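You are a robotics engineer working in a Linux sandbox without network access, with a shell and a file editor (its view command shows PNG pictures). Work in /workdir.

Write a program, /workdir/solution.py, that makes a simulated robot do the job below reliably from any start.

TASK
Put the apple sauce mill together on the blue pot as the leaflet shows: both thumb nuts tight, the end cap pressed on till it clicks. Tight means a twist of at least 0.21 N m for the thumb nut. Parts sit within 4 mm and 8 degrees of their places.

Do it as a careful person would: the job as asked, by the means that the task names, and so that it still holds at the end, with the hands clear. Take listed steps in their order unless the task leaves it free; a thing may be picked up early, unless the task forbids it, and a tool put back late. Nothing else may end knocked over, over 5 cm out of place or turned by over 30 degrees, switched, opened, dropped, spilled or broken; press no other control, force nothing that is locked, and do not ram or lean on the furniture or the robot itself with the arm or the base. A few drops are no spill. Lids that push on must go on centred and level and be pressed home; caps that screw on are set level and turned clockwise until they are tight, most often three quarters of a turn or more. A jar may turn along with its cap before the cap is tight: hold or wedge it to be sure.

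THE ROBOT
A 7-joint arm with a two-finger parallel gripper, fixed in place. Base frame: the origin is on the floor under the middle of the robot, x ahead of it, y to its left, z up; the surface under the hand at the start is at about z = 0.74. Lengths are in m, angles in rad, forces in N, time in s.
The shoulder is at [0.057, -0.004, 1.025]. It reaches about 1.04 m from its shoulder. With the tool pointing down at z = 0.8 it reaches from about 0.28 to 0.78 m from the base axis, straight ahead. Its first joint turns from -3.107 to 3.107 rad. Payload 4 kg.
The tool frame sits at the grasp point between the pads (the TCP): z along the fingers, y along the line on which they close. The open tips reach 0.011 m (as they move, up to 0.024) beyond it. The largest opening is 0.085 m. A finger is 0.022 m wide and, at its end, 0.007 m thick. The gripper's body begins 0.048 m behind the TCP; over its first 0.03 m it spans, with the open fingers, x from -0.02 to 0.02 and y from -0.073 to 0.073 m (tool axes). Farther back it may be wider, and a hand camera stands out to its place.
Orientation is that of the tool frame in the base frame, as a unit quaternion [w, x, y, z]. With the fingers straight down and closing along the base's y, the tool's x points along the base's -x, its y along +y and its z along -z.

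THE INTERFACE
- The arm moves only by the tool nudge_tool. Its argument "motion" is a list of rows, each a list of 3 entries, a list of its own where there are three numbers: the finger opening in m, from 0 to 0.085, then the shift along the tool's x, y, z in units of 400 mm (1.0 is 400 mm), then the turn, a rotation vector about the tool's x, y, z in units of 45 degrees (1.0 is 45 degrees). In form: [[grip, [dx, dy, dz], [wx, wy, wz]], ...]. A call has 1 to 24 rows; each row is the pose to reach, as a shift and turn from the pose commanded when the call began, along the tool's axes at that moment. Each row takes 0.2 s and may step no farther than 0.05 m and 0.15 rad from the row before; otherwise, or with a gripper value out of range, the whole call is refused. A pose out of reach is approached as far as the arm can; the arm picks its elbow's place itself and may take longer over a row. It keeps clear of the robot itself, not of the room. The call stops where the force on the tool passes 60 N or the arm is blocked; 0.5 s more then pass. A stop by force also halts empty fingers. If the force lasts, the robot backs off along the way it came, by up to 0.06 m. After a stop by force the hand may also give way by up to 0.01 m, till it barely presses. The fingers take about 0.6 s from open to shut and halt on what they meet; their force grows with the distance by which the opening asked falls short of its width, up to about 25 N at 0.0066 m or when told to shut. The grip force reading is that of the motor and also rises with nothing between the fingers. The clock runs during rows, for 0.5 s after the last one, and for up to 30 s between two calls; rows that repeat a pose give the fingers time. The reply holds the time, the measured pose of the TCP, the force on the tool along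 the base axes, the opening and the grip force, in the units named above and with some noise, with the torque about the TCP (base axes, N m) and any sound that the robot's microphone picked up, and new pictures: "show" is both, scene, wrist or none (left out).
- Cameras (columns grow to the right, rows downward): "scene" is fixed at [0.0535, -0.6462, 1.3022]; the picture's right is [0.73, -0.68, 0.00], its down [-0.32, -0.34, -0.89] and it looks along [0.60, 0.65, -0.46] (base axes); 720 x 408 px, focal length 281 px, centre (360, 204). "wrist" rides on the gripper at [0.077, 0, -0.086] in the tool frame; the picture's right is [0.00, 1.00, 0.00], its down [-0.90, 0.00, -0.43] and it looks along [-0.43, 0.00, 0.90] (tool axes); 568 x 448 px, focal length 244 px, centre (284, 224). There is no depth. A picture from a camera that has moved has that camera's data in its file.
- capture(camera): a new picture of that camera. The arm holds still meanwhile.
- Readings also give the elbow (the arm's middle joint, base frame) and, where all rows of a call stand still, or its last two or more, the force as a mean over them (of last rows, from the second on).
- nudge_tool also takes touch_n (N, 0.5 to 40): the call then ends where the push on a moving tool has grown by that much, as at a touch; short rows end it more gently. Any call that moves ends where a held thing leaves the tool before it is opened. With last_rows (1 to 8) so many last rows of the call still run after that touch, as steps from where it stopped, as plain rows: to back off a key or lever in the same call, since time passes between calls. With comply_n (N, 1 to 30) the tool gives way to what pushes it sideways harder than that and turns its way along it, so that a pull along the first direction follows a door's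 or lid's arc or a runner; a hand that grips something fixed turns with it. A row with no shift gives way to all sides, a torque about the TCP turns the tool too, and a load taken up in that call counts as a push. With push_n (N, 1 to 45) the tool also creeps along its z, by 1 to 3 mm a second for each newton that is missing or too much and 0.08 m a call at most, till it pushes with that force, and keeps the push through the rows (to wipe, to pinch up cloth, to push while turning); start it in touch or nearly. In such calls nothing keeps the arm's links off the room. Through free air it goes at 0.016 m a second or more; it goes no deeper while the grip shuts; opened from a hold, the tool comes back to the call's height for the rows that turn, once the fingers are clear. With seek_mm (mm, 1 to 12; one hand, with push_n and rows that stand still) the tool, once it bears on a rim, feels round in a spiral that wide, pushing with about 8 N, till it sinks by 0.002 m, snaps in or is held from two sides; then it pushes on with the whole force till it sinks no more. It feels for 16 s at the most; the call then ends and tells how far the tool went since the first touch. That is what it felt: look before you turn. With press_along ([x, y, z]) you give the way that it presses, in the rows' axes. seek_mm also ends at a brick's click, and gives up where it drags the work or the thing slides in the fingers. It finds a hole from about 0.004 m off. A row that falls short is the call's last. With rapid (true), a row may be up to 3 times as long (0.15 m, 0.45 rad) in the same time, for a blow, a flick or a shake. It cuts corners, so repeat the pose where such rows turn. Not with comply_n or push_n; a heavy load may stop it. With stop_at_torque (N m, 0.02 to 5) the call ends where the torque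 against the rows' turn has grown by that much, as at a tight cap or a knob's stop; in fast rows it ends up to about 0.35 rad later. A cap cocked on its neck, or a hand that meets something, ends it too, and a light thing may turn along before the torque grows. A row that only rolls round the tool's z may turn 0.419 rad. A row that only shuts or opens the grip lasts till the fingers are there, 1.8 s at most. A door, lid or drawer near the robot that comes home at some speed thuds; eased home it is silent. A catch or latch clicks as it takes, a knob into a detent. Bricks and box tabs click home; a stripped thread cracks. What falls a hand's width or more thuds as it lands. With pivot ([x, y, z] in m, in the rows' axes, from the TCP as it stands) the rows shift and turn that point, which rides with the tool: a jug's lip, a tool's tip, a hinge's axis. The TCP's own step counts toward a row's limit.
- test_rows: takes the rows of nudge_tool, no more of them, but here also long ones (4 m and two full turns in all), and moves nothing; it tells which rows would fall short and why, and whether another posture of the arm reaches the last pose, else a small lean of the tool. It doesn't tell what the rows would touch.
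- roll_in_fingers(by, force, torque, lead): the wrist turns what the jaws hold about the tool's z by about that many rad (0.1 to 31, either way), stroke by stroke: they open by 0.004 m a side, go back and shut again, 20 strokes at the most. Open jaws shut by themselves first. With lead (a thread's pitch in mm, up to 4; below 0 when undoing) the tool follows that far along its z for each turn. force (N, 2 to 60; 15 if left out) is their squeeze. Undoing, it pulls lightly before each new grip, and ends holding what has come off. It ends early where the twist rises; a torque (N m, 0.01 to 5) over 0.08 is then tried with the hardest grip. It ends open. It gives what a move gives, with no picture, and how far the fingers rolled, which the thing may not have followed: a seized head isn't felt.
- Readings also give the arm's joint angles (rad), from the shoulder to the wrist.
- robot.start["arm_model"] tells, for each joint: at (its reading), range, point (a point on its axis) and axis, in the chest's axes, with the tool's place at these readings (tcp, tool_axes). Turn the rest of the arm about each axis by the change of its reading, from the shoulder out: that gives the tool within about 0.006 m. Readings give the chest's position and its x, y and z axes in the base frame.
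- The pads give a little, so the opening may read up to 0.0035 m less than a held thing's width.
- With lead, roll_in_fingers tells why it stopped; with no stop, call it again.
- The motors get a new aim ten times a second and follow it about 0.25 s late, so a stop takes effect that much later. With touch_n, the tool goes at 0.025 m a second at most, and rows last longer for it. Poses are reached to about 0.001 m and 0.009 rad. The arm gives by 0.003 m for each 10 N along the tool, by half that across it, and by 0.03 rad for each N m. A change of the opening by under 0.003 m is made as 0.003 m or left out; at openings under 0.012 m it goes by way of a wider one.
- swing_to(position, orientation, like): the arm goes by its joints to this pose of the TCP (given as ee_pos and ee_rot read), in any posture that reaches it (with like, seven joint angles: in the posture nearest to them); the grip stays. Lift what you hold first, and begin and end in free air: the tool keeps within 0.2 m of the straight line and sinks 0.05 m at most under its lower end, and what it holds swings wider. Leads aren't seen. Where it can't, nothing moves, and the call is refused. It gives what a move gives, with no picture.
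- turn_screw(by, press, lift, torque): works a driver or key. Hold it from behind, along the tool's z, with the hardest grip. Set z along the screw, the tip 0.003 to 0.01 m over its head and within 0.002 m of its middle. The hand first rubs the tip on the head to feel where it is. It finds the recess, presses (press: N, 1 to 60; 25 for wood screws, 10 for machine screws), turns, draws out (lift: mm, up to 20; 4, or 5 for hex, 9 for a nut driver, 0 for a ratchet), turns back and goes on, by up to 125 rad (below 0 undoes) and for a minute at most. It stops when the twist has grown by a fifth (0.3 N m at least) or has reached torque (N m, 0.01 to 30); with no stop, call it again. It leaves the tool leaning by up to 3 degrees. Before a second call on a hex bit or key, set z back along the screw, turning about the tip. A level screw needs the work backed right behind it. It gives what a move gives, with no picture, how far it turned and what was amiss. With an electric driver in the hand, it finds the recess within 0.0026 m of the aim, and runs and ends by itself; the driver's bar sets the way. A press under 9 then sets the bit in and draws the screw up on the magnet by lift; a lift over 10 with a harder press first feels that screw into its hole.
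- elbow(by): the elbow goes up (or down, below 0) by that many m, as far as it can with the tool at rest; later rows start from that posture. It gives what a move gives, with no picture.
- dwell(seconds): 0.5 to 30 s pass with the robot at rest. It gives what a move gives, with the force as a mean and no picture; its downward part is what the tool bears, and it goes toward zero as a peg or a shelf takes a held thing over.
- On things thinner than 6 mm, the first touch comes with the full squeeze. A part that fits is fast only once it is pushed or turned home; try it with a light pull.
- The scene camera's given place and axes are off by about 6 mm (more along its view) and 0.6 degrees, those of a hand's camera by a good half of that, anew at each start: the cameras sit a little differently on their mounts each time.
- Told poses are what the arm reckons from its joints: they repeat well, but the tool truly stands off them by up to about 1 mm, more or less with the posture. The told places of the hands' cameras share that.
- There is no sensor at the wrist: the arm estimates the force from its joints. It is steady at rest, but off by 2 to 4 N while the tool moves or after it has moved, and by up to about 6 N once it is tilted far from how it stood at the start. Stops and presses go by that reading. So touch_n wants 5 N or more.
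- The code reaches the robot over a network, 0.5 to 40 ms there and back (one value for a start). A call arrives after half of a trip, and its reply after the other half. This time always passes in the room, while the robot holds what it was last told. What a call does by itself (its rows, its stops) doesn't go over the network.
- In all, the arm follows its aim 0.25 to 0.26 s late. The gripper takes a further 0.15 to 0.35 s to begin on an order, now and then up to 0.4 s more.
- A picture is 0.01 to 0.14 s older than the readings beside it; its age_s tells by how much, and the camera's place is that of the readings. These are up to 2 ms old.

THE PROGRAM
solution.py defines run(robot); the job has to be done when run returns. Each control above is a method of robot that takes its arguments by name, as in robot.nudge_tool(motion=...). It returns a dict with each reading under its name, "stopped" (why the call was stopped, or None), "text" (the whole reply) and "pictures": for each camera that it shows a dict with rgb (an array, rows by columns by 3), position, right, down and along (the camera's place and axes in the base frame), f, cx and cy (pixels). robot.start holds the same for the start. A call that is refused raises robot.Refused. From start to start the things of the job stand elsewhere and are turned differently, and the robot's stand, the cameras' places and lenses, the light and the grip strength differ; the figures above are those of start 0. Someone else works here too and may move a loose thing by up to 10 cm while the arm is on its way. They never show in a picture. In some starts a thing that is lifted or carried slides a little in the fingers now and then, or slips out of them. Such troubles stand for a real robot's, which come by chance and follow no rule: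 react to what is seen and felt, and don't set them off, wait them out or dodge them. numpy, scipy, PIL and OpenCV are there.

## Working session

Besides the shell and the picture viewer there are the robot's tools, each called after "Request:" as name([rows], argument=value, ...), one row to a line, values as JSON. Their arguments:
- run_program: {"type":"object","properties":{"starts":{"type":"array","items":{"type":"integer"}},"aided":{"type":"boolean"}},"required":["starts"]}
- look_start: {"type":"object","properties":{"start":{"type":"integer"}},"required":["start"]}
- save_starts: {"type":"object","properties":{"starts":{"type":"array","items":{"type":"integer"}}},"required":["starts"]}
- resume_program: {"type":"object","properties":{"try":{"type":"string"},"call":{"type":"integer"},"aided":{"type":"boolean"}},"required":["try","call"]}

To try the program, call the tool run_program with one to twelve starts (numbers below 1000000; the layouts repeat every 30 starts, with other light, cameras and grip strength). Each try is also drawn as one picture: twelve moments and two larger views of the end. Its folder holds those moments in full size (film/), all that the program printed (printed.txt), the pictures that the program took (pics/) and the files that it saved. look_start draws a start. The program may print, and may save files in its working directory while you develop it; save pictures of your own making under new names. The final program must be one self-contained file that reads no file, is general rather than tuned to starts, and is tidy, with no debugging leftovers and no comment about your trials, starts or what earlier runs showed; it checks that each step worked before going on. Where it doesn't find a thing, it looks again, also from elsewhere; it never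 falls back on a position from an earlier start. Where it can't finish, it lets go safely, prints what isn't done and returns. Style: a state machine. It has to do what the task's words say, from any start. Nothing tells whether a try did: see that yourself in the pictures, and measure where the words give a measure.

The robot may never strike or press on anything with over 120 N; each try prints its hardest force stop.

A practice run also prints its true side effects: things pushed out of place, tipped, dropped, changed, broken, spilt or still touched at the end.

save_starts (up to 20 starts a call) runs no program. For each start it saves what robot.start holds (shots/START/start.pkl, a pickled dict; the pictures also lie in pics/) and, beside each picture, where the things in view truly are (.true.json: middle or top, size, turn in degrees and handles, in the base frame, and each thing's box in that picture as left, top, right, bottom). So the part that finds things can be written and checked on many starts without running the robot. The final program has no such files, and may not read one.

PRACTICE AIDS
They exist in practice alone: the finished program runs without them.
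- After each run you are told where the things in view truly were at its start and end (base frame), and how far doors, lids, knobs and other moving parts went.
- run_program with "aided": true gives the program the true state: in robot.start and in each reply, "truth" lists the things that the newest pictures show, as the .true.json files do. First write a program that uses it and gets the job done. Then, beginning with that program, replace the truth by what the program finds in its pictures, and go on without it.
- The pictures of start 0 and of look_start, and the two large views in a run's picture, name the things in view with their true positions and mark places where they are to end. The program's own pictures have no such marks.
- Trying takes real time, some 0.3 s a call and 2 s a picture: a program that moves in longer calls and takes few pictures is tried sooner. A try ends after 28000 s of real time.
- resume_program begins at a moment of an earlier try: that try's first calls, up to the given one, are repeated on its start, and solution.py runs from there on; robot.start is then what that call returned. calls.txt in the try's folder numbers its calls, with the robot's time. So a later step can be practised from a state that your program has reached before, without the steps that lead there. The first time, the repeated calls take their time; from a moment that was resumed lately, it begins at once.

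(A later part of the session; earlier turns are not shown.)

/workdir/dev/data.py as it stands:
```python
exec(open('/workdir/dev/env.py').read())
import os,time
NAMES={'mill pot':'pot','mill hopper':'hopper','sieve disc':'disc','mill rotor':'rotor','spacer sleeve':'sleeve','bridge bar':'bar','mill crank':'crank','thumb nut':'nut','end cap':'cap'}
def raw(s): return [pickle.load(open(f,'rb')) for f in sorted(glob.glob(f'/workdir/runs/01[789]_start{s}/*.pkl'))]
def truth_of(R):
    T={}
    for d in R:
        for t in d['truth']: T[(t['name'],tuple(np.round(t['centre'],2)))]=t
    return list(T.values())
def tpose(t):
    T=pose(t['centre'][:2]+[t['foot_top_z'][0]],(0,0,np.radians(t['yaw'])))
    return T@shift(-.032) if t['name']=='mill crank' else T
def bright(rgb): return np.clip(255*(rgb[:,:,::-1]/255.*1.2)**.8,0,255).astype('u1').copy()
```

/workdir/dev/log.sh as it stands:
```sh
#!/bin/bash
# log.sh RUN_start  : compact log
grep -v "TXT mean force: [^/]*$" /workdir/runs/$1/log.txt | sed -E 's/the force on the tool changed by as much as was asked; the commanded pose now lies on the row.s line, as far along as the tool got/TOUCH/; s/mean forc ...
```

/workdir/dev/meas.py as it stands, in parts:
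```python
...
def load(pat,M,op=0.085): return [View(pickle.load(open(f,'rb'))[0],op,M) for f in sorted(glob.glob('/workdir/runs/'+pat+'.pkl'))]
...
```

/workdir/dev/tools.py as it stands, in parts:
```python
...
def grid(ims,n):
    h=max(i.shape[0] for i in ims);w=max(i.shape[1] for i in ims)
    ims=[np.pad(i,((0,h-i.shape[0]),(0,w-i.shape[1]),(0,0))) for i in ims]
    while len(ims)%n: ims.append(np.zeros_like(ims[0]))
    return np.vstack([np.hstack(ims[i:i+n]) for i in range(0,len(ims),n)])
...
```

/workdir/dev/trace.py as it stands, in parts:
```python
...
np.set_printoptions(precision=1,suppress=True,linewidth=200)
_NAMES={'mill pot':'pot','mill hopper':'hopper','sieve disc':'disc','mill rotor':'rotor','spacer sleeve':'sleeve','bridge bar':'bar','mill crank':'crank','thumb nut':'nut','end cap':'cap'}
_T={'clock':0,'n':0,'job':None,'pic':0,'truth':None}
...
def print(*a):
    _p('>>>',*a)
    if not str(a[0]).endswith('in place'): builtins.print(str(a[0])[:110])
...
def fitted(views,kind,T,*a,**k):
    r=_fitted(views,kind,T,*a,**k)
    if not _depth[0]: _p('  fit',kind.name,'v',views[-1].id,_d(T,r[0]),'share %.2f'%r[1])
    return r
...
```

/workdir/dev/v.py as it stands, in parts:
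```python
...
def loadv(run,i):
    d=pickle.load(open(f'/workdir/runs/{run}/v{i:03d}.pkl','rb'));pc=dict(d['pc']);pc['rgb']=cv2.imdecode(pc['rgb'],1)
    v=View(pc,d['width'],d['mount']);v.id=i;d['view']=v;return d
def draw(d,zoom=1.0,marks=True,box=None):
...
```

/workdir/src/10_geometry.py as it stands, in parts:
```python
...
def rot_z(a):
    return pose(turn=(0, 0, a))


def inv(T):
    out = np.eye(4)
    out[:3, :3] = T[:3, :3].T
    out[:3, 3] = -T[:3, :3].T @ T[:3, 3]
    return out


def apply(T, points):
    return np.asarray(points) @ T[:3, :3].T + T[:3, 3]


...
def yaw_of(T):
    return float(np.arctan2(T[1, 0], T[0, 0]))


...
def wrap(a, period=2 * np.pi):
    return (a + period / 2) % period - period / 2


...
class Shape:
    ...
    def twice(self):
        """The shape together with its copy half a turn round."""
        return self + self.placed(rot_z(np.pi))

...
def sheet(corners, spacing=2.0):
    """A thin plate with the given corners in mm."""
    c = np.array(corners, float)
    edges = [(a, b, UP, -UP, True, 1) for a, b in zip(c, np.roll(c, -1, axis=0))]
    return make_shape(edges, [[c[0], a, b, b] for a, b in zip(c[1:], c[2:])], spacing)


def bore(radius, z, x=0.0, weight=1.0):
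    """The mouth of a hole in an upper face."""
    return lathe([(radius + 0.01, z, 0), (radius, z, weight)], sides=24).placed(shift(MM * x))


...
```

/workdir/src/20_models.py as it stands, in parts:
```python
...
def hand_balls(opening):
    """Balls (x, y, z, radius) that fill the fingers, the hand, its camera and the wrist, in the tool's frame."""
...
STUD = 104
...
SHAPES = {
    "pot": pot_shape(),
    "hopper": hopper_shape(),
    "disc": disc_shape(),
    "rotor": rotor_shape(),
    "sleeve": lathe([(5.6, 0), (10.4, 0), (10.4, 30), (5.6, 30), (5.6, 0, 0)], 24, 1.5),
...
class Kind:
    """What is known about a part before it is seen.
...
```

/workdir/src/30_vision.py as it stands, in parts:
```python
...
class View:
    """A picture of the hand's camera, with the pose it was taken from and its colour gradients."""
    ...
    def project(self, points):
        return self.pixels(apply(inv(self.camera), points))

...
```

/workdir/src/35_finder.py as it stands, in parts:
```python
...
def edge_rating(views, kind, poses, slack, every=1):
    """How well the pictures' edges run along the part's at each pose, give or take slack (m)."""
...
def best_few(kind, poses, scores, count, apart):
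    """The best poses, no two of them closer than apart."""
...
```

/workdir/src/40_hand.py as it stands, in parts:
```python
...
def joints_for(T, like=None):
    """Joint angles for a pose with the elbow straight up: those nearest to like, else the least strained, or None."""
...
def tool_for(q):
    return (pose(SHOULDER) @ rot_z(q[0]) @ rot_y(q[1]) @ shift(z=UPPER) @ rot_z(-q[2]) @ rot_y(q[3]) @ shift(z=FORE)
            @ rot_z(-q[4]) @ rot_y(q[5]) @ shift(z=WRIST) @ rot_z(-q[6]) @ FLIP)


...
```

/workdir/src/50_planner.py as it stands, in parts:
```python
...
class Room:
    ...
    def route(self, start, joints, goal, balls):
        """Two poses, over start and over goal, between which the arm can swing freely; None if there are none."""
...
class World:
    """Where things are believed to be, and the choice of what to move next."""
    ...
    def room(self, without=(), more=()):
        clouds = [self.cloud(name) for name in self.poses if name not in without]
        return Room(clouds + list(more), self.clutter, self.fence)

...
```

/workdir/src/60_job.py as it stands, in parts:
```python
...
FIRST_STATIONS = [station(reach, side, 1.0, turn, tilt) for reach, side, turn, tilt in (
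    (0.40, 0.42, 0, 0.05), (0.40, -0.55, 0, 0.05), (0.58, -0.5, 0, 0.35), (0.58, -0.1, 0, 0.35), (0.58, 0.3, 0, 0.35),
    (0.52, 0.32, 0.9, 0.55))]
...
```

View /workdir/pics/a.png

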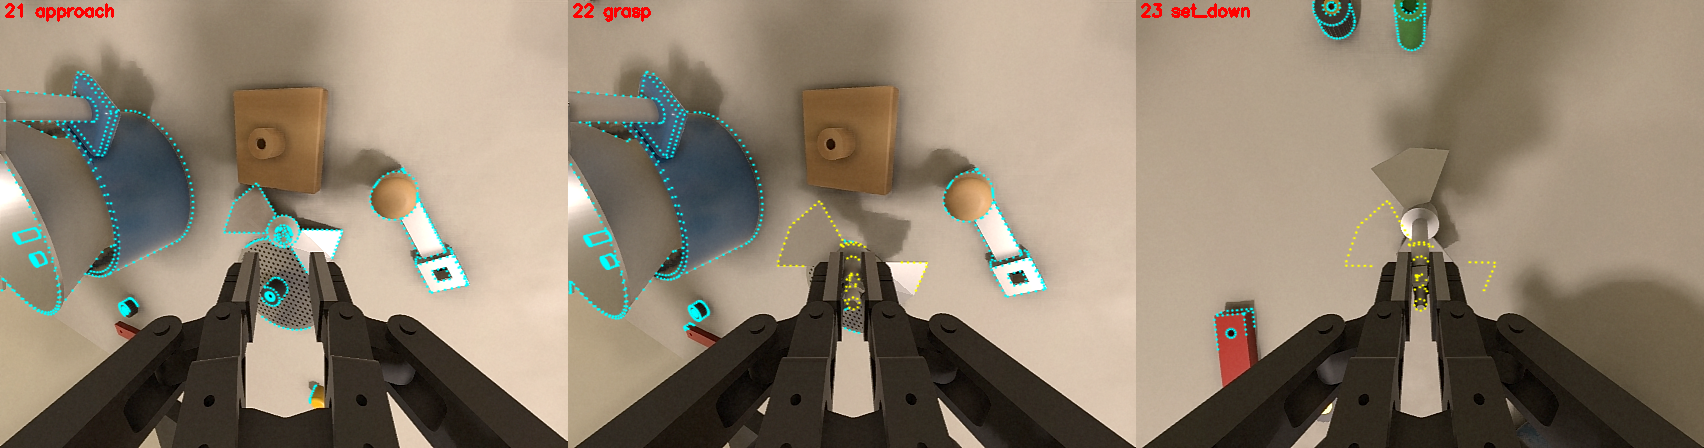

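```bash
cd /workdir && export OMP_NUM_THREADS=1 && cat > dev/t1.py <<'E'
exec(open('/workdir/dev/v.py').read().split("if __name__")[0])
np.set_printoptions(precision=2,suppress=True,linewidth=200)
d=loadv('021_start9',65);T=d['tool'];print(T)
w=World();w.__dict__.update(pickle.load(open(sorted(glob.glob('/workdir/runs/021_start9/world*.pk'))[2],'rb')));w.poses=d['poses'];print(w.fence)
q=joints_for(T);print(q,joints_for(T,np.array([0,0,0,1,0,-1,0.])),joints_for(T,np.array([0,0,0,1,3,1,3.])))
G=FIRST_STATIONS[0]
for q in (q,):
    ends=w.room().route(T,q,G,hand_balls(.085));print(ends[0][:3,3],ends[1][:3,3])
    a=joints_for(ends[0],q);b=joints_for(G)
    for t in np.linspace(0,1,11):
        P=tool_for(a+(b-a)*t);B=hand_balls(.085);at=apply(P,B[:,:3]);print(a+(b-a)*t,P[:3,3],P[:3,2],(at[:,1]+B[:,3]).max())
E
python dev/t1.py; ls runs/021_start9/film
```

```text
[[ 0.85 -0.02  0.52  0.48]
 [ 0.07 -0.99 -0.15  0.05]
 [ 0.52  0.17 -0.84  0.82]
 [ 0.    0.    0.    1.  ]]
(np.float64(0.7783575705284217), 0.27)
[ 0.36  0.55  0.    2.42 -0.86 -0.45  0.56] [ 0.36  0.55  0.    2.42 -0.86 -0.45  0.56] [0.36 0.55 0.   2.42 2.28 0.45 3.7 ]
[0.48 0.05 1.04] [0.43 0.16 1.04]
[ 0.36 -0.    0.    2.08  0.56  0.67 -0.71] [0.48 0.05 1.04] [ 0.52 -0.15 -0.84] 0.14537386340308972
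[ 0.37  0.02  0.    2.04  0.5   0.71 -0.64] [0.48 0.06 1.03] [ 0.48 -0.15 -0.86] 0.15088294590800944
[ 0.37  0.04  0.    2.01  0.45  0.76 -0.57] [0.47 0.06 1.03] [ 0.44 -0.15 -0.89] 0.1564962847586048
[ 0.38  0.07  0.    1.98  0.39  0.8  -0.5 ] [0.47 0.07 1.02] [ 0.39 -0.14 -0.91] 0.16221096773722046
[ 0.39  0.09  0.    1.95  0.33  0.85 -0.42] [0.46 0.08 1.02] [ 0.35 -0.12 -0.93] 0.1680239845062844
[ 0.39  0.11  0.    1.91  0.28  0.89 -0.35] [0.46 0.09 1.01] [ 0.3  -0.11 -0.95] 0.17393222820158716
[ 0.4   0.14  0.    1.88  0.22  0.93 -0.28] [0.45 0.1  1.01] [ 0.25 -0.09 -0.96] 0.1820902590567904
[ 0.4   0.16  0.    1.85  0.17  0.98 -0.21] [0.45 0.12 1.  ] [ 0.2  -0.06 -0.98] 0.19334634718853155
[ 0.41  0.18  0.    1.81  0.11  1.02 -0.14] [0.44 0.13 1.  ] [ 0.15 -0.04 -0.99] 0.20559205908242234
[ 0.41  0.21  0.    1.78  0.06  1.07 -0.07] [0.43 0.15 1.  ] [ 0.1  -0.01 -1.  ] 0.2183627106042757
[0.42 0.23 0.   1.75 0.   1.11 0.  ] [0.43 0.16 1.  ] [ 0.05  0.02 -1.  ] 0.23176584167000003
00_0s.png
01_19s.png
02_44s.png
03_79s.png
04_118s.png
05_147s.png
06_177s.png
07_224s.png
08_263s.png
09_318s.png
10_393s.png
11_442s.png
```

View /workdir/runs/021_start9/film.png

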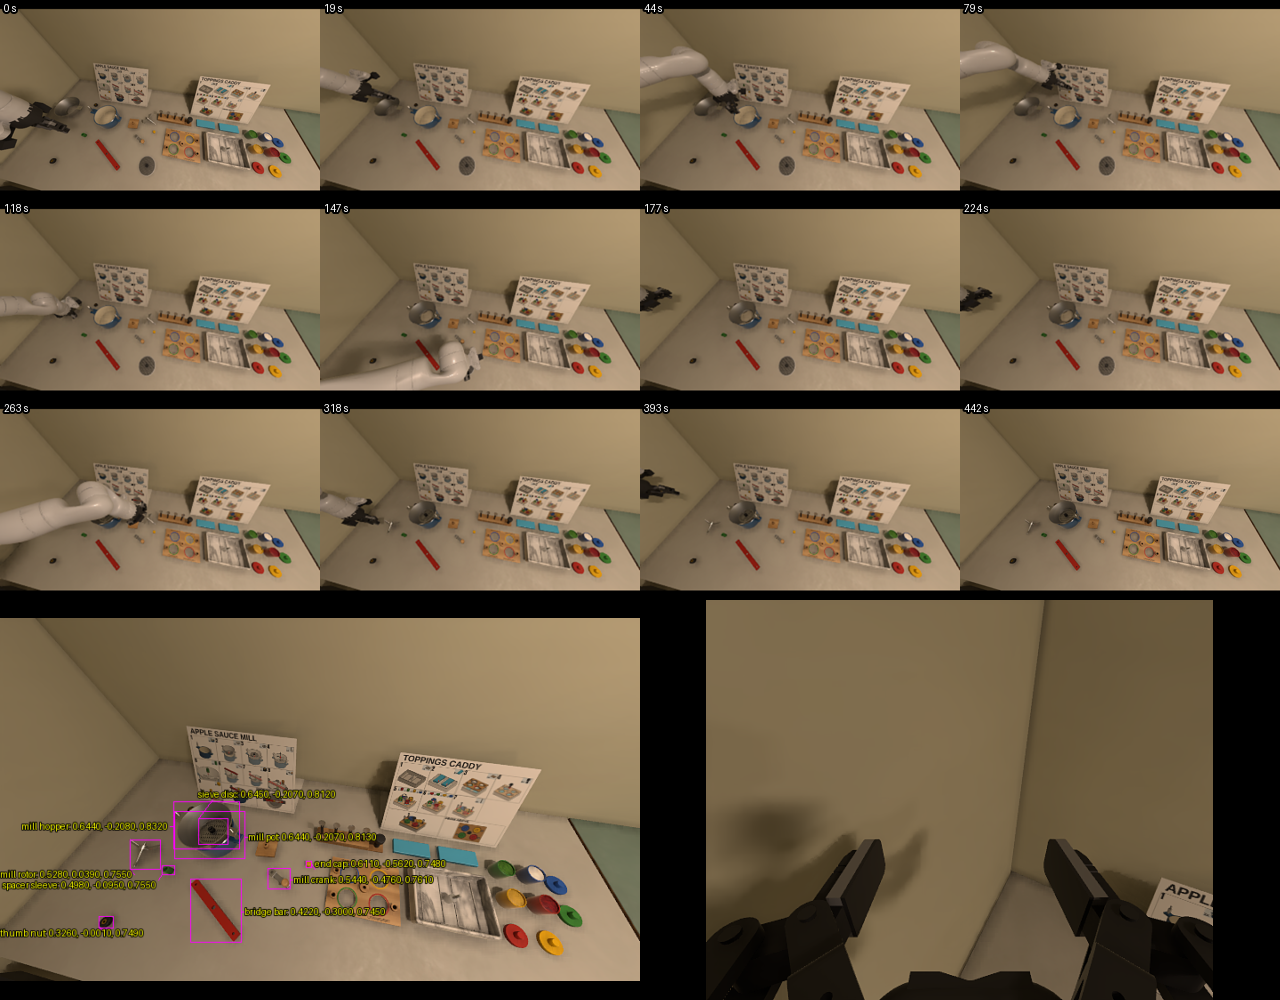

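```bash
cd /workdir && export OMP_NUM_THREADS=1 && cat > dev/crops.py <<'E'
# crops.py RUN ids x y z [half] : crops around a base point from several pictures
exec(open('/workdir/dev/v.py').read().split("if __name__")[0])
def crops(run,ids,P,half=.025,size=240,marks=False):
    out=[]
    for i in ids:
        d=loadv(run,i);v=d['view'];uv=v.project(np.array(P));r=int(half*v.f/max(apply(inv(v.camera),P)[2],.02))
        u,w=np.round(uv).astype(int)
        if r<u<568-r and r<w<448-r and v.free[w,u]: out.append(cv2.resize(draw(d,size/(2*r),marks,(u-r,w-r,u+r,w+r)),(size,size)))
    return out
if __name__=='__main__':
    ims=crops(sys.argv[1],eval(sys.argv[2]),np.array(eval(sys.argv[3]))/1e3,float(sys.argv[4])/1e3 if len(sys.argv)>4 else .025,marks=len(sys.argv)>5)
    cv2.imwrite('/workdir/pics/a.png',grid(ims,min(7,len(ims))))
E
cat > dev/t1.py <<'E'
exec(open('/workdir/dev/crops.py').read().split("if __name__")[0])
ims=crops('021_start0',range(91,98),(.702,-.191,.749))+crops('021_start8',range(32,46),(.302,.221,.75),.03)
cv2.imwrite('/workdir/pics/a.png',grid(ims,5))
E
python dev/t1.py
```

```text
Traceback (most recent call last):
  File "/workdir/dev/t1.py", line 1, in <module>
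    exec(open('/workdir/dev/crops.py').read().split("if __name__")[0])
    ~~~~^^^^^^^^^^^^^^^^^^^^^^^^^^^^^^^^^^^^^^^^^^^^^^^^^^^^^^^^^^^^^^
  File "<string>", line 2
    exec(open('/workdir/dev/v.py').read().split("
                                                ^
SyntaxError: unterminated string literal (detected at line 2)
```

View /workdir/pics/a.png

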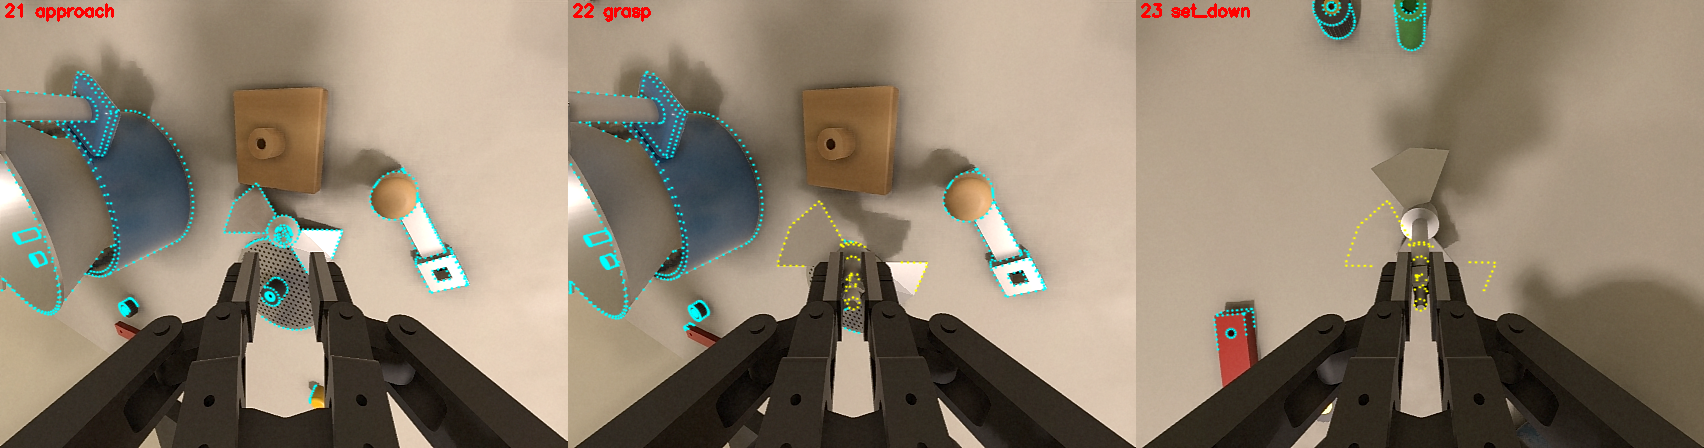

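```bash
cd /workdir && export OMP_NUM_THREADS=1 && python - <<'E'
v=open('dev/v.py').read();c=open('dev/crops.py').read()
lib=v.split("if __name__")[0]+c[c.index('def crops'):c.index("if __name__=='__main__'")]+"np.set_printoptions(precision=2,suppress=True,linewidth=200)\n"
open('dev/lib.py','w').write(lib)
open('dev/v.py','w').write("exec(open('/workdir/dev/lib.py').read())\nif __name__"+v.split("if __name__")[1])
open('dev/crops.py','w').write("# crops.py RUN ids '(x,y,z)'mm [half mm] [marks]\nexec(open('/workdir/dev/lib.py').read())\n"+c[c.index("if __name__=='__main__'"):])
E
cat > dev/t1.py <<'E'
exec(open('/workdir/dev/lib.py').read())
ims=crops('021_start0',range(91,98),(.702,-.191,.749))+crops('021_start8',range(32,46),(.302,.221,.75),.03)
cv2.imwrite('/workdir/pics/a.png',grid(ims,5))
E
python dev/t1.py
```

```text
(no output)
```

View /workdir/pics/a.png

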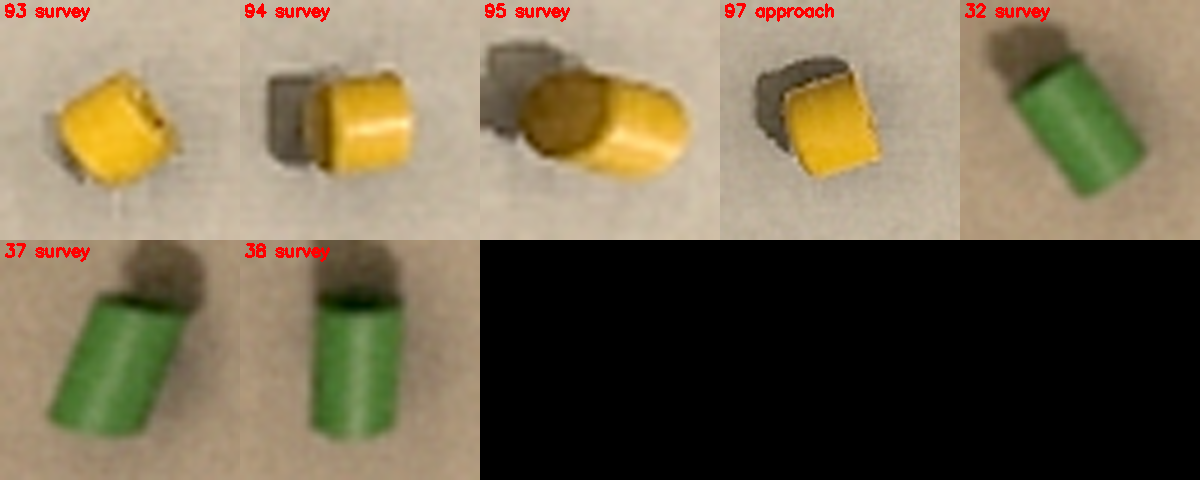

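```bash
cd /workdir && export OMP_NUM_THREADS=1 && grep -A8 "TIGHTEN\|PRESS" runs/020_start23/log.txt | sed -E 's/ +/ /g' | cut -c1-330 | grep -v "mean force: [^/]*$" | head -24; cat dev/f2.py dev/p1.py
```

```text
exec(open('/workdir/dev/data.py').read())
Ms=pickle.load(open('dev/Mall.pkl','rb'))
AREA=((.2,1.0),(-.7,.7))
def err(n,T,tr):
    c=apply(T,KINDS[n].middle)
    return min(np.linalg.norm((c-t['centre'])[:2]) for t in tr if NAMES.get(t['name'])==n)*1e3
for s in eval(sys.argv[1]):
    R=raw(s);tr=truth_of(R);vs=[View(d['pc'],.085,Ms[s]) for d in R[:12]]
    W={};o=[]
    for n in ('pot','hopper','bar','sleeve','cap','nut','nut2','crank','rotor','disc'):
        k=n.rstrip('2');F=search(vs,KINDS[k],AREA,3)
        W[n]=F[0][2];e=err(k,W[n],tr)
        if e>1.5 or F[0][1]<.45 or k=='rotor':o.append('%s %.2f/%.2f e%.1f lean %.0f z%.1f'%(n,*F[0][:2],e,np.degrees(lean_of(W[n])),(apply(W[n],SHAPES[k].point)[:,2].min()-TABLE)*1e3))
        for v in vs: v.hide(SHAPES[k],W[n])
    W['clutter']=clutter_in(vs[:9],AREA)
    pickle.dump(W,open(f'/workdir/dev/W{s}.pk','wb'))
    print(s,'; '.join(o),len(W['clutter']),flush=True)
import time;t0=time.time()
exec(open('/workdir/dev/data.py').read())
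print('load %.1f'%(time.time()-t0),{k:len(v) for k,v in HOLDS.items()})
def world(s):
    W=pickle.load(open(f'/workdir/dev/W{s}.pk','rb'));w=World();w.clutter=W.pop('clutter')
    w.poses={{'nut':'first nut','nut2':'second nut'}.get(k,k):v for k,v in W.items()}
    if s==25: w.poses['rotor']=[tpose(t) for t in truth_of(raw(25)) if t['name']=='mill rotor'][0];w.clutter=w.clutter[cKDTree(w.cloud('rotor')).query(w.clutter)[0]>.004]
    w.mark_out();return w
if __name__=='__main__':
 for s in eval(sys.argv[1]):
    w=world(s);cur=tool_at((.6,0,1),0);o=[];t0=time.time()
    for i in range(20):
        if not w.pending(): break
        m=w.next_move()
        if m is None: o.append('STUCK '+w.pending()[0]);break
        d=' %.0fmm'%(distance(m.goal,w.poses['pot'])*1e3) if m.purpose=='drag' else ''
        if m.purpose!='fit' or m.cost>1.8 or abs(m.hold.pitch)>.3: o.append('%s%s %s p%.0f c%.1f'%('' if m.purpose=='fit' else m.purpose.upper()+' ',m.name,d,np.degrees(m.hold.pitch),m.cost))
        k=kind_of(m.name);A=w.poses[m.name]@m.hold.tool;B=m.goal@m.hold.tool
        if w.room().route(cur,joints_for(cur,np.zeros(7)),drawn_back(A,way_in(A)),hand_balls(m.hold.opening)) is None: o.append('NOROUTE1 '+m.name)
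        if k!='pot':
            e=SEATS[k][1]*MM if m.purpose=='fit' else .02
            if w.room([m.name]).route(drawn_back(A,.04),joints_for(A),lifted(B,e+.012),np.vstack([hand_balls(m.hold.width),load_balls(k,inv(m.hold.tool))])) is None: o.append('NOROUTE2 '+m.name)
        cur=drawn_back(B,.06)
        w.poses[m.name]=m.goal
        if m.purpose=='fit': w.fitted.append(m.name)
        else: w.parked.add(m.name)
    print(s,'; '.join(o),'%.0fs'%(time.time()-t0),flush=True)grep: runs/020_start23/log.txt: No such file or directory
```

```bash
cd /workdir && export OMP_NUM_THREADS=1 && grep -A8 "TIGHTEN\|PRESS" runs/020_start23/printed.txt | sed -E 's/ +/ /g' | cut -c1-330 | grep -v "mean force: [^/|]*|" | head -24
cat > dev/t1.py <<'E'
exec(open('/workdir/dev/lib.py').read())
SHAPES['ears']=(sheet([(86, -14, 66), (119, -14, 66), (119, 14, 66), (86, 14, 66)]) + bore(4, 66, STUD)).twice()
ears=Kind('ears',np.pi,[('steel',104,0,66),('steel',-104,0,66)])
def scan(views,T):
    poses=np.array([T@rot_z(a) for a in np.radians(np.arange(-90,90,.5))])
    r=edge_rating(views,ears,poses,.0012)
    out=[]
    for P in best_few(ears,poses,r,3,.006):
        P,sh=fitted(views,ears,P,free=(0,0,0,0,0,1));out.append((np.degrees(wrap(yaw_of(P)-yaw_of(T),np.pi)),edge_rating(views,ears,P[None],.001)[0],sh))
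    return '  '.join('%5.1f r%.2f s%.2f'%o for o in out)
T=loadv('021_start6',19)['poses']['hopper']
for ids in (range(1,11),[19],[20],[19,20]): print(ids,scan([loadv('021_start6',i)['view'] for i in ids],T))
Ms=pickle.load(open('dev/Mall.pkl','rb'))
for s in range(30):
    R=raw(s);vs=[View(d['pc'],.085,Ms[s]) for d in R[:9]];T=pickle.load(open(f'dev/W{s}.pk','rb'))['hopper']
    t=[t for t in truth_of(R) if t['name']=='mill hopper'][0]
    print(s,'true %.1f |'%wrap(t['yaw']-np.degrees(yaw_of(T)),180),scan(vs,T))
E
python dev/t1.py
```

```text
[ 324 #199] TIGHTEN 
[ 327 #202] mill v 61 [-0.1 -0. -0.1] share 0.66
[ 392 #204] TXT mean force: [0.83, 1.27, 0.67] / fingers rolled: 15.533 / strokes: 6 | z907.7 F [0.9 1.3 0.9] w41.2
[ 451 #205] TXT mean force: [0.09, -1.26, -0.87] / fingers rolled: 12.566 / strokes: 5 | z906.8 F [ 0.1 -1. -0.9] w41.2
[ 514 #206] TXT mean force: [0.13, 2.06, -1.92] / fingers rolled: 9.652 / strokes: 6 / stopped: the twist at the wrist rose to the torque asked for | z904.7 F [ 0.2 2. -1.9] w41.2
[ 526 #207] TXT mean force: [0.39, 0.24, 0.19] / fingers rolled: 0.017 / strokes: 2 / stopped: the twist at the wrist rose to the torque asked for | z904.7 F [0.5 0.3 0.2] w41.2
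--
[ 553 #229] TIGHTEN 
[ 556 #232] mill v 68 [ 0. -0.1 0. ] share 0.60
[ 622 #234] TXT mean force: [0.01, 1.76, 0.61] / fingers rolled: 15.359 / strokes: 6 | z907.1 F [0. 1.7 0.7] w41.2
[ 694 #235] TXT mean force: [0.86, 0.77, 0.18] / fingers rolled: 15.708 / strokes: 6 | z904.9 F [0.9 0.9 0.3] w41.2
[ 744 #236] TXT mean force: [0.56, 0.29, 0.23] / fingers rolled: 6.964 / strokes: 5 / stopped: the twist at the wrist rose to the torque asked for | z903.7 F [0.6 0.4 0.2] w41.2
[ 755 #237] TXT mean force: [0.48, 1.46, -0.64] / fingers rolled: 0.017 / strokes: 2 / stopped: the twist at the wrist rose to the torque asked for | z903.6 F [ 0.6 1.5 -0.6] w41.2
--
[ 818 #280] PRESS 
[ 826 #283] mill v 81 [ 0.1 -0.5 0.1] share 0.56
[ 830 #284] TXT stopped in row 14: the force on the tool changed by as much as was asked; the commanded pose now lies on the row's line, as far along as the tool got | z934.3 F [0.6 0.8 1.8] w0.0
[ 833 #285] TXT mean force: [-8.38, -0.84, 35.77] / heard: snap | z932.3 F [-10.2 -0.8 44.2] w0.0
[ 835 #286] short by [ 0. -0.1 29.6]
[ 835 #286] FINISH 
the mill is together, both nuts are tight and the cap is pressed on
range(1, 11) -24.3 r0.23 s0.32  -27.8 r0.16 s0.25  -41.1 r0.15 s0.23
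[19] -25.9 r0.22 s0.31   22.9 r0.16 s0.20   41.4 r0.15 s0.22
[20]  74.6 r0.19 s0.15   68.8 r0.19 s0.16   77.5 r0.18 s0.16
[19, 20] -25.5 r0.27 s0.39   68.7 r0.19 s0.17   65.1 r0.20 s0.15
0 true 0.5 |   0.3 r0.30 s0.48   87.0 r0.16 s0.19  -85.4 r0.16 s0.19
1 true -0.0 |  -0.1 r0.53 s0.51  -14.5 r0.20 s0.15   51.8 r0.17 s0.17
2 true 0.3 |   0.1 r0.39 s0.53  -16.6 r0.17 s0.20   15.1 r0.16 s0.20
3 true -0.4 |   0.0 r0.29 s0.56   65.2 r0.13 s0.16   51.9 r0.13 s0.14
4 true 0.1 |  -0.1 r0.51 s0.52  -17.5 r0.17 s0.23  -20.4 r0.14 s0.20
5 true -15.4 | -15.4 r0.34 s0.39   53.0 r0.19 s0.18   49.3 r0.18 s0.19
6 true -0.1 |  -0.1 r0.36 s0.42  -15.4 r0.15 s0.18  -21.9 r0.14 s0.15
7 true -0.2 |   0.1 r0.44 s0.52  -17.1 r0.17 s0.17  -13.9 r0.16 s0.16
8 true -0.1 |   0.1 r0.42 s0.50   15.0 r0.18 s0.18  -16.2 r0.16 s0.20
9 true -0.4 |   0.0 r0.55 s0.50  -15.3 r0.23 s0.17   14.9 r0.20 s0.15
10 true 0.1 |   0.0 r0.35 s0.48  -16.5 r0.21 s0.21  -35.7 r0.16 s0.15
11 true -0.1 |   0.0 r0.47 s0.49   16.7 r0.17 s0.19    4.9 r0.16 s0.18
12 true -0.2 |   0.3 r0.42 s0.55   16.0 r0.19 s0.23   -4.3 r0.16 s0.24
13 true 0.4 |  -0.0 r0.45 s0.52   14.4 r0.18 s0.18   17.7 r0.17 s0.18
14 true 0.1 |   0.1 r0.36 s0.53    4.4 r0.15 s0.21   49.1 r0.15 s0.21
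15 true -0.2 |  -0.1 r0.50 s0.54  -16.8 r0.20 s0.21   15.1 r0.17 s0.22
16 true -0.2 |   0.1 r0.47 s0.54  -14.5 r0.19 s0.19  -17.5 r0.16 s0.19
17 true 13.5 |  14.3 r0.18 s0.52  -67.2 r0.11 s0.15  -63.9 r0.12 s0.13
18 true 0.1 |   0.0 r0.57 s0.54   15.5 r0.22 s0.15  -14.8 r0.19 s0.16
19 true 0.2 | -55.5 r0.11 s0.14  -49.4 r0.09 s0.14   35.4 r0.08 s0.22
20 true -0.1 |  -0.9 r0.41 s0.42   15.4 r0.20 s0.18  -16.3 r0.17 s0.16
21 true 0.4 |   0.0 r0.45 s0.58    5.7 r0.14 s0.21  -14.4 r0.15 s0.20
22 true -0.0 |  -0.0 r0.55 s0.59    5.6 r0.16 s0.20  -14.4 r0.16 s0.16
23 true -0.5 |   0.0 r0.47 s0.50  -15.3 r0.23 s0.23  -29.9 r0.18 s0.21
24 true -0.4 |   0.1 r0.42 s0.55   15.5 r0.17 s0.21  -14.5 r0.15 s0.18
25 true -0.2 |   0.0 r0.47 s0.54  -14.7 r0.15 s0.18    5.6 r0.12 s0.19
26 true 0.4 |   0.0 r0.44 s0.55   17.0 r0.17 s0.20  -14.6 r0.16 s0.19
27 true 0.6 |   0.0 r0.33 s0.52    5.5 r0.20 s0.27  -15.3 r0.11 s0.12
28 true 0.0 |   0.0 r0.43 s0.50    4.1 r0.18 s0.21   -5.4 r0.15 s0.21
29 true 0.4 |  -0.1 r0.48 s0.58  -16.0 r0.19 s0.21  -19.0 r0.18 s0.19
```

```bash
cd /workdir && export OMP_NUM_THREADS=1 && cat > dev/t2.py <<'E'
exec(open('/workdir/dev/t1.py').read().split("T=loadv")[0])
ims=[]
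for run,i,a in (('021_start6',19,-25.3),('021_start6',20,-25.3),('021_start2',15,0),('021_start2',18,0),('021_start0',41,0),('021_start0',44,0),('021_start3',13,0),('021_start11',13,0)):
    d=loadv(run,i);d['poses']['hopper']=d['poses']['hopper']@rot_z(np.radians(a));T=d['poses']['hopper'] if d['held'] is None else d['tool']@d['held']
    v=d['view'];best=None
    for x in (.102,-.102):
        P=apply(T,(x,0,.066));u,w=np.round(v.project(P)).astype(int);z=apply(inv(v.camera),P)[2]
        if 0<u<568 and -20<w<448 and (best is None or z<best[2]): best=(u,w,z)
    if best is None: continue
    u,w,z=best;r=int(.028*244/z);u=np.clip(u,r,568-r);w=np.clip(w,r,448-r)
    ims.append(cv2.resize(draw(d,400/(2*r),True,(u-r,w-r,u+r,w+r)),(400,400)))
cv2.imwrite('pics/a.png',grid(ims,4))
E
python dev/t2.py
```

```text
(no output)
```

View /workdir/pics/a.png

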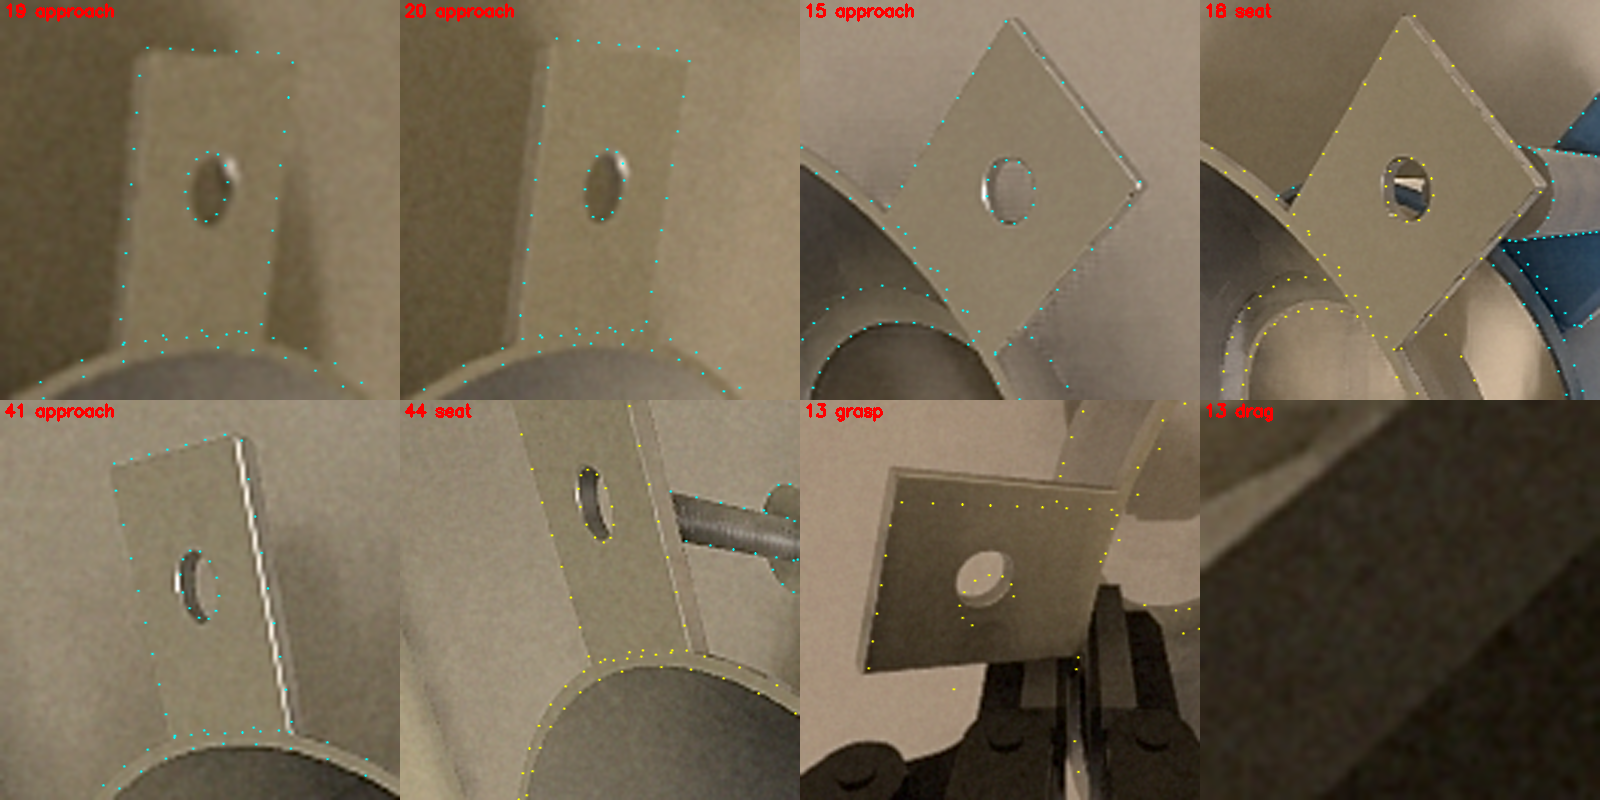

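```bash
cd /workdir && export OMP_NUM_THREADS=1 && dev/log.sh 021_start3 150 | grep -A16 "MOVE fit hopper"; python dev/v.py 021_start3 '[12,13,15]' 1.0
```

```text
[50 #31] MOVE fit hopper pitch 0 cost 0.9 from [780.8 428.5 740. ] to [697.1 48.2 799. ]
[50 #31] APPROACH hopper
[88 #34] conf hopper v 11 [-0. 0.1 0. 0. 0. -0.6] sure 0.47
[89 #36] conf hopper v 12 [0.1 -0. 0. 0. 0. -0.3] sure 0.50
[96 #40] held v 13 [1.5 -1. 1.2 0.9 -0.8 1.1] share 0.59 w4.1
[106 #44] held v 14 [1.8 -1. 1.3 1. -0.8 1.3] share 0.67 w4.1
[106 #44] mill v 14 [-0.1 -0.3 0. ] share 0.63
[107 #46] held v 15 [1.8 -1. 1.2 1. -0.8 1.3] share 0.68 w4.1
[107 #46] mill v 15 [0.1 0.1 0. ] share 0.64
[110 #48] TXT stopped in row 10: TOUCH | z863.9 F [-0.2 0.9 -0.3] w4.1
[110 #48] lowered [0.7 -0.5 -0.5] stop
[114 #51] fit hopper v 16 [0. -0.2 0. 0. 0. -0.7] share 0.59
[114 #51] >>> the hopper is in place
[114 #51] MOVE fit disc pitch 0 cost 0.3 from [471.2 -166.7 740. ] to [697. 48. 802.]
[114 #51] APPROACH disc
[120 #55] conf disc v 17 [-0.2 0.5 0. 0. 0. 0. ] sure 0.50
[122 #57] conf disc v 18 [-0.1 -0.2 0. 0. 0. 0. ] sure 0.48
```

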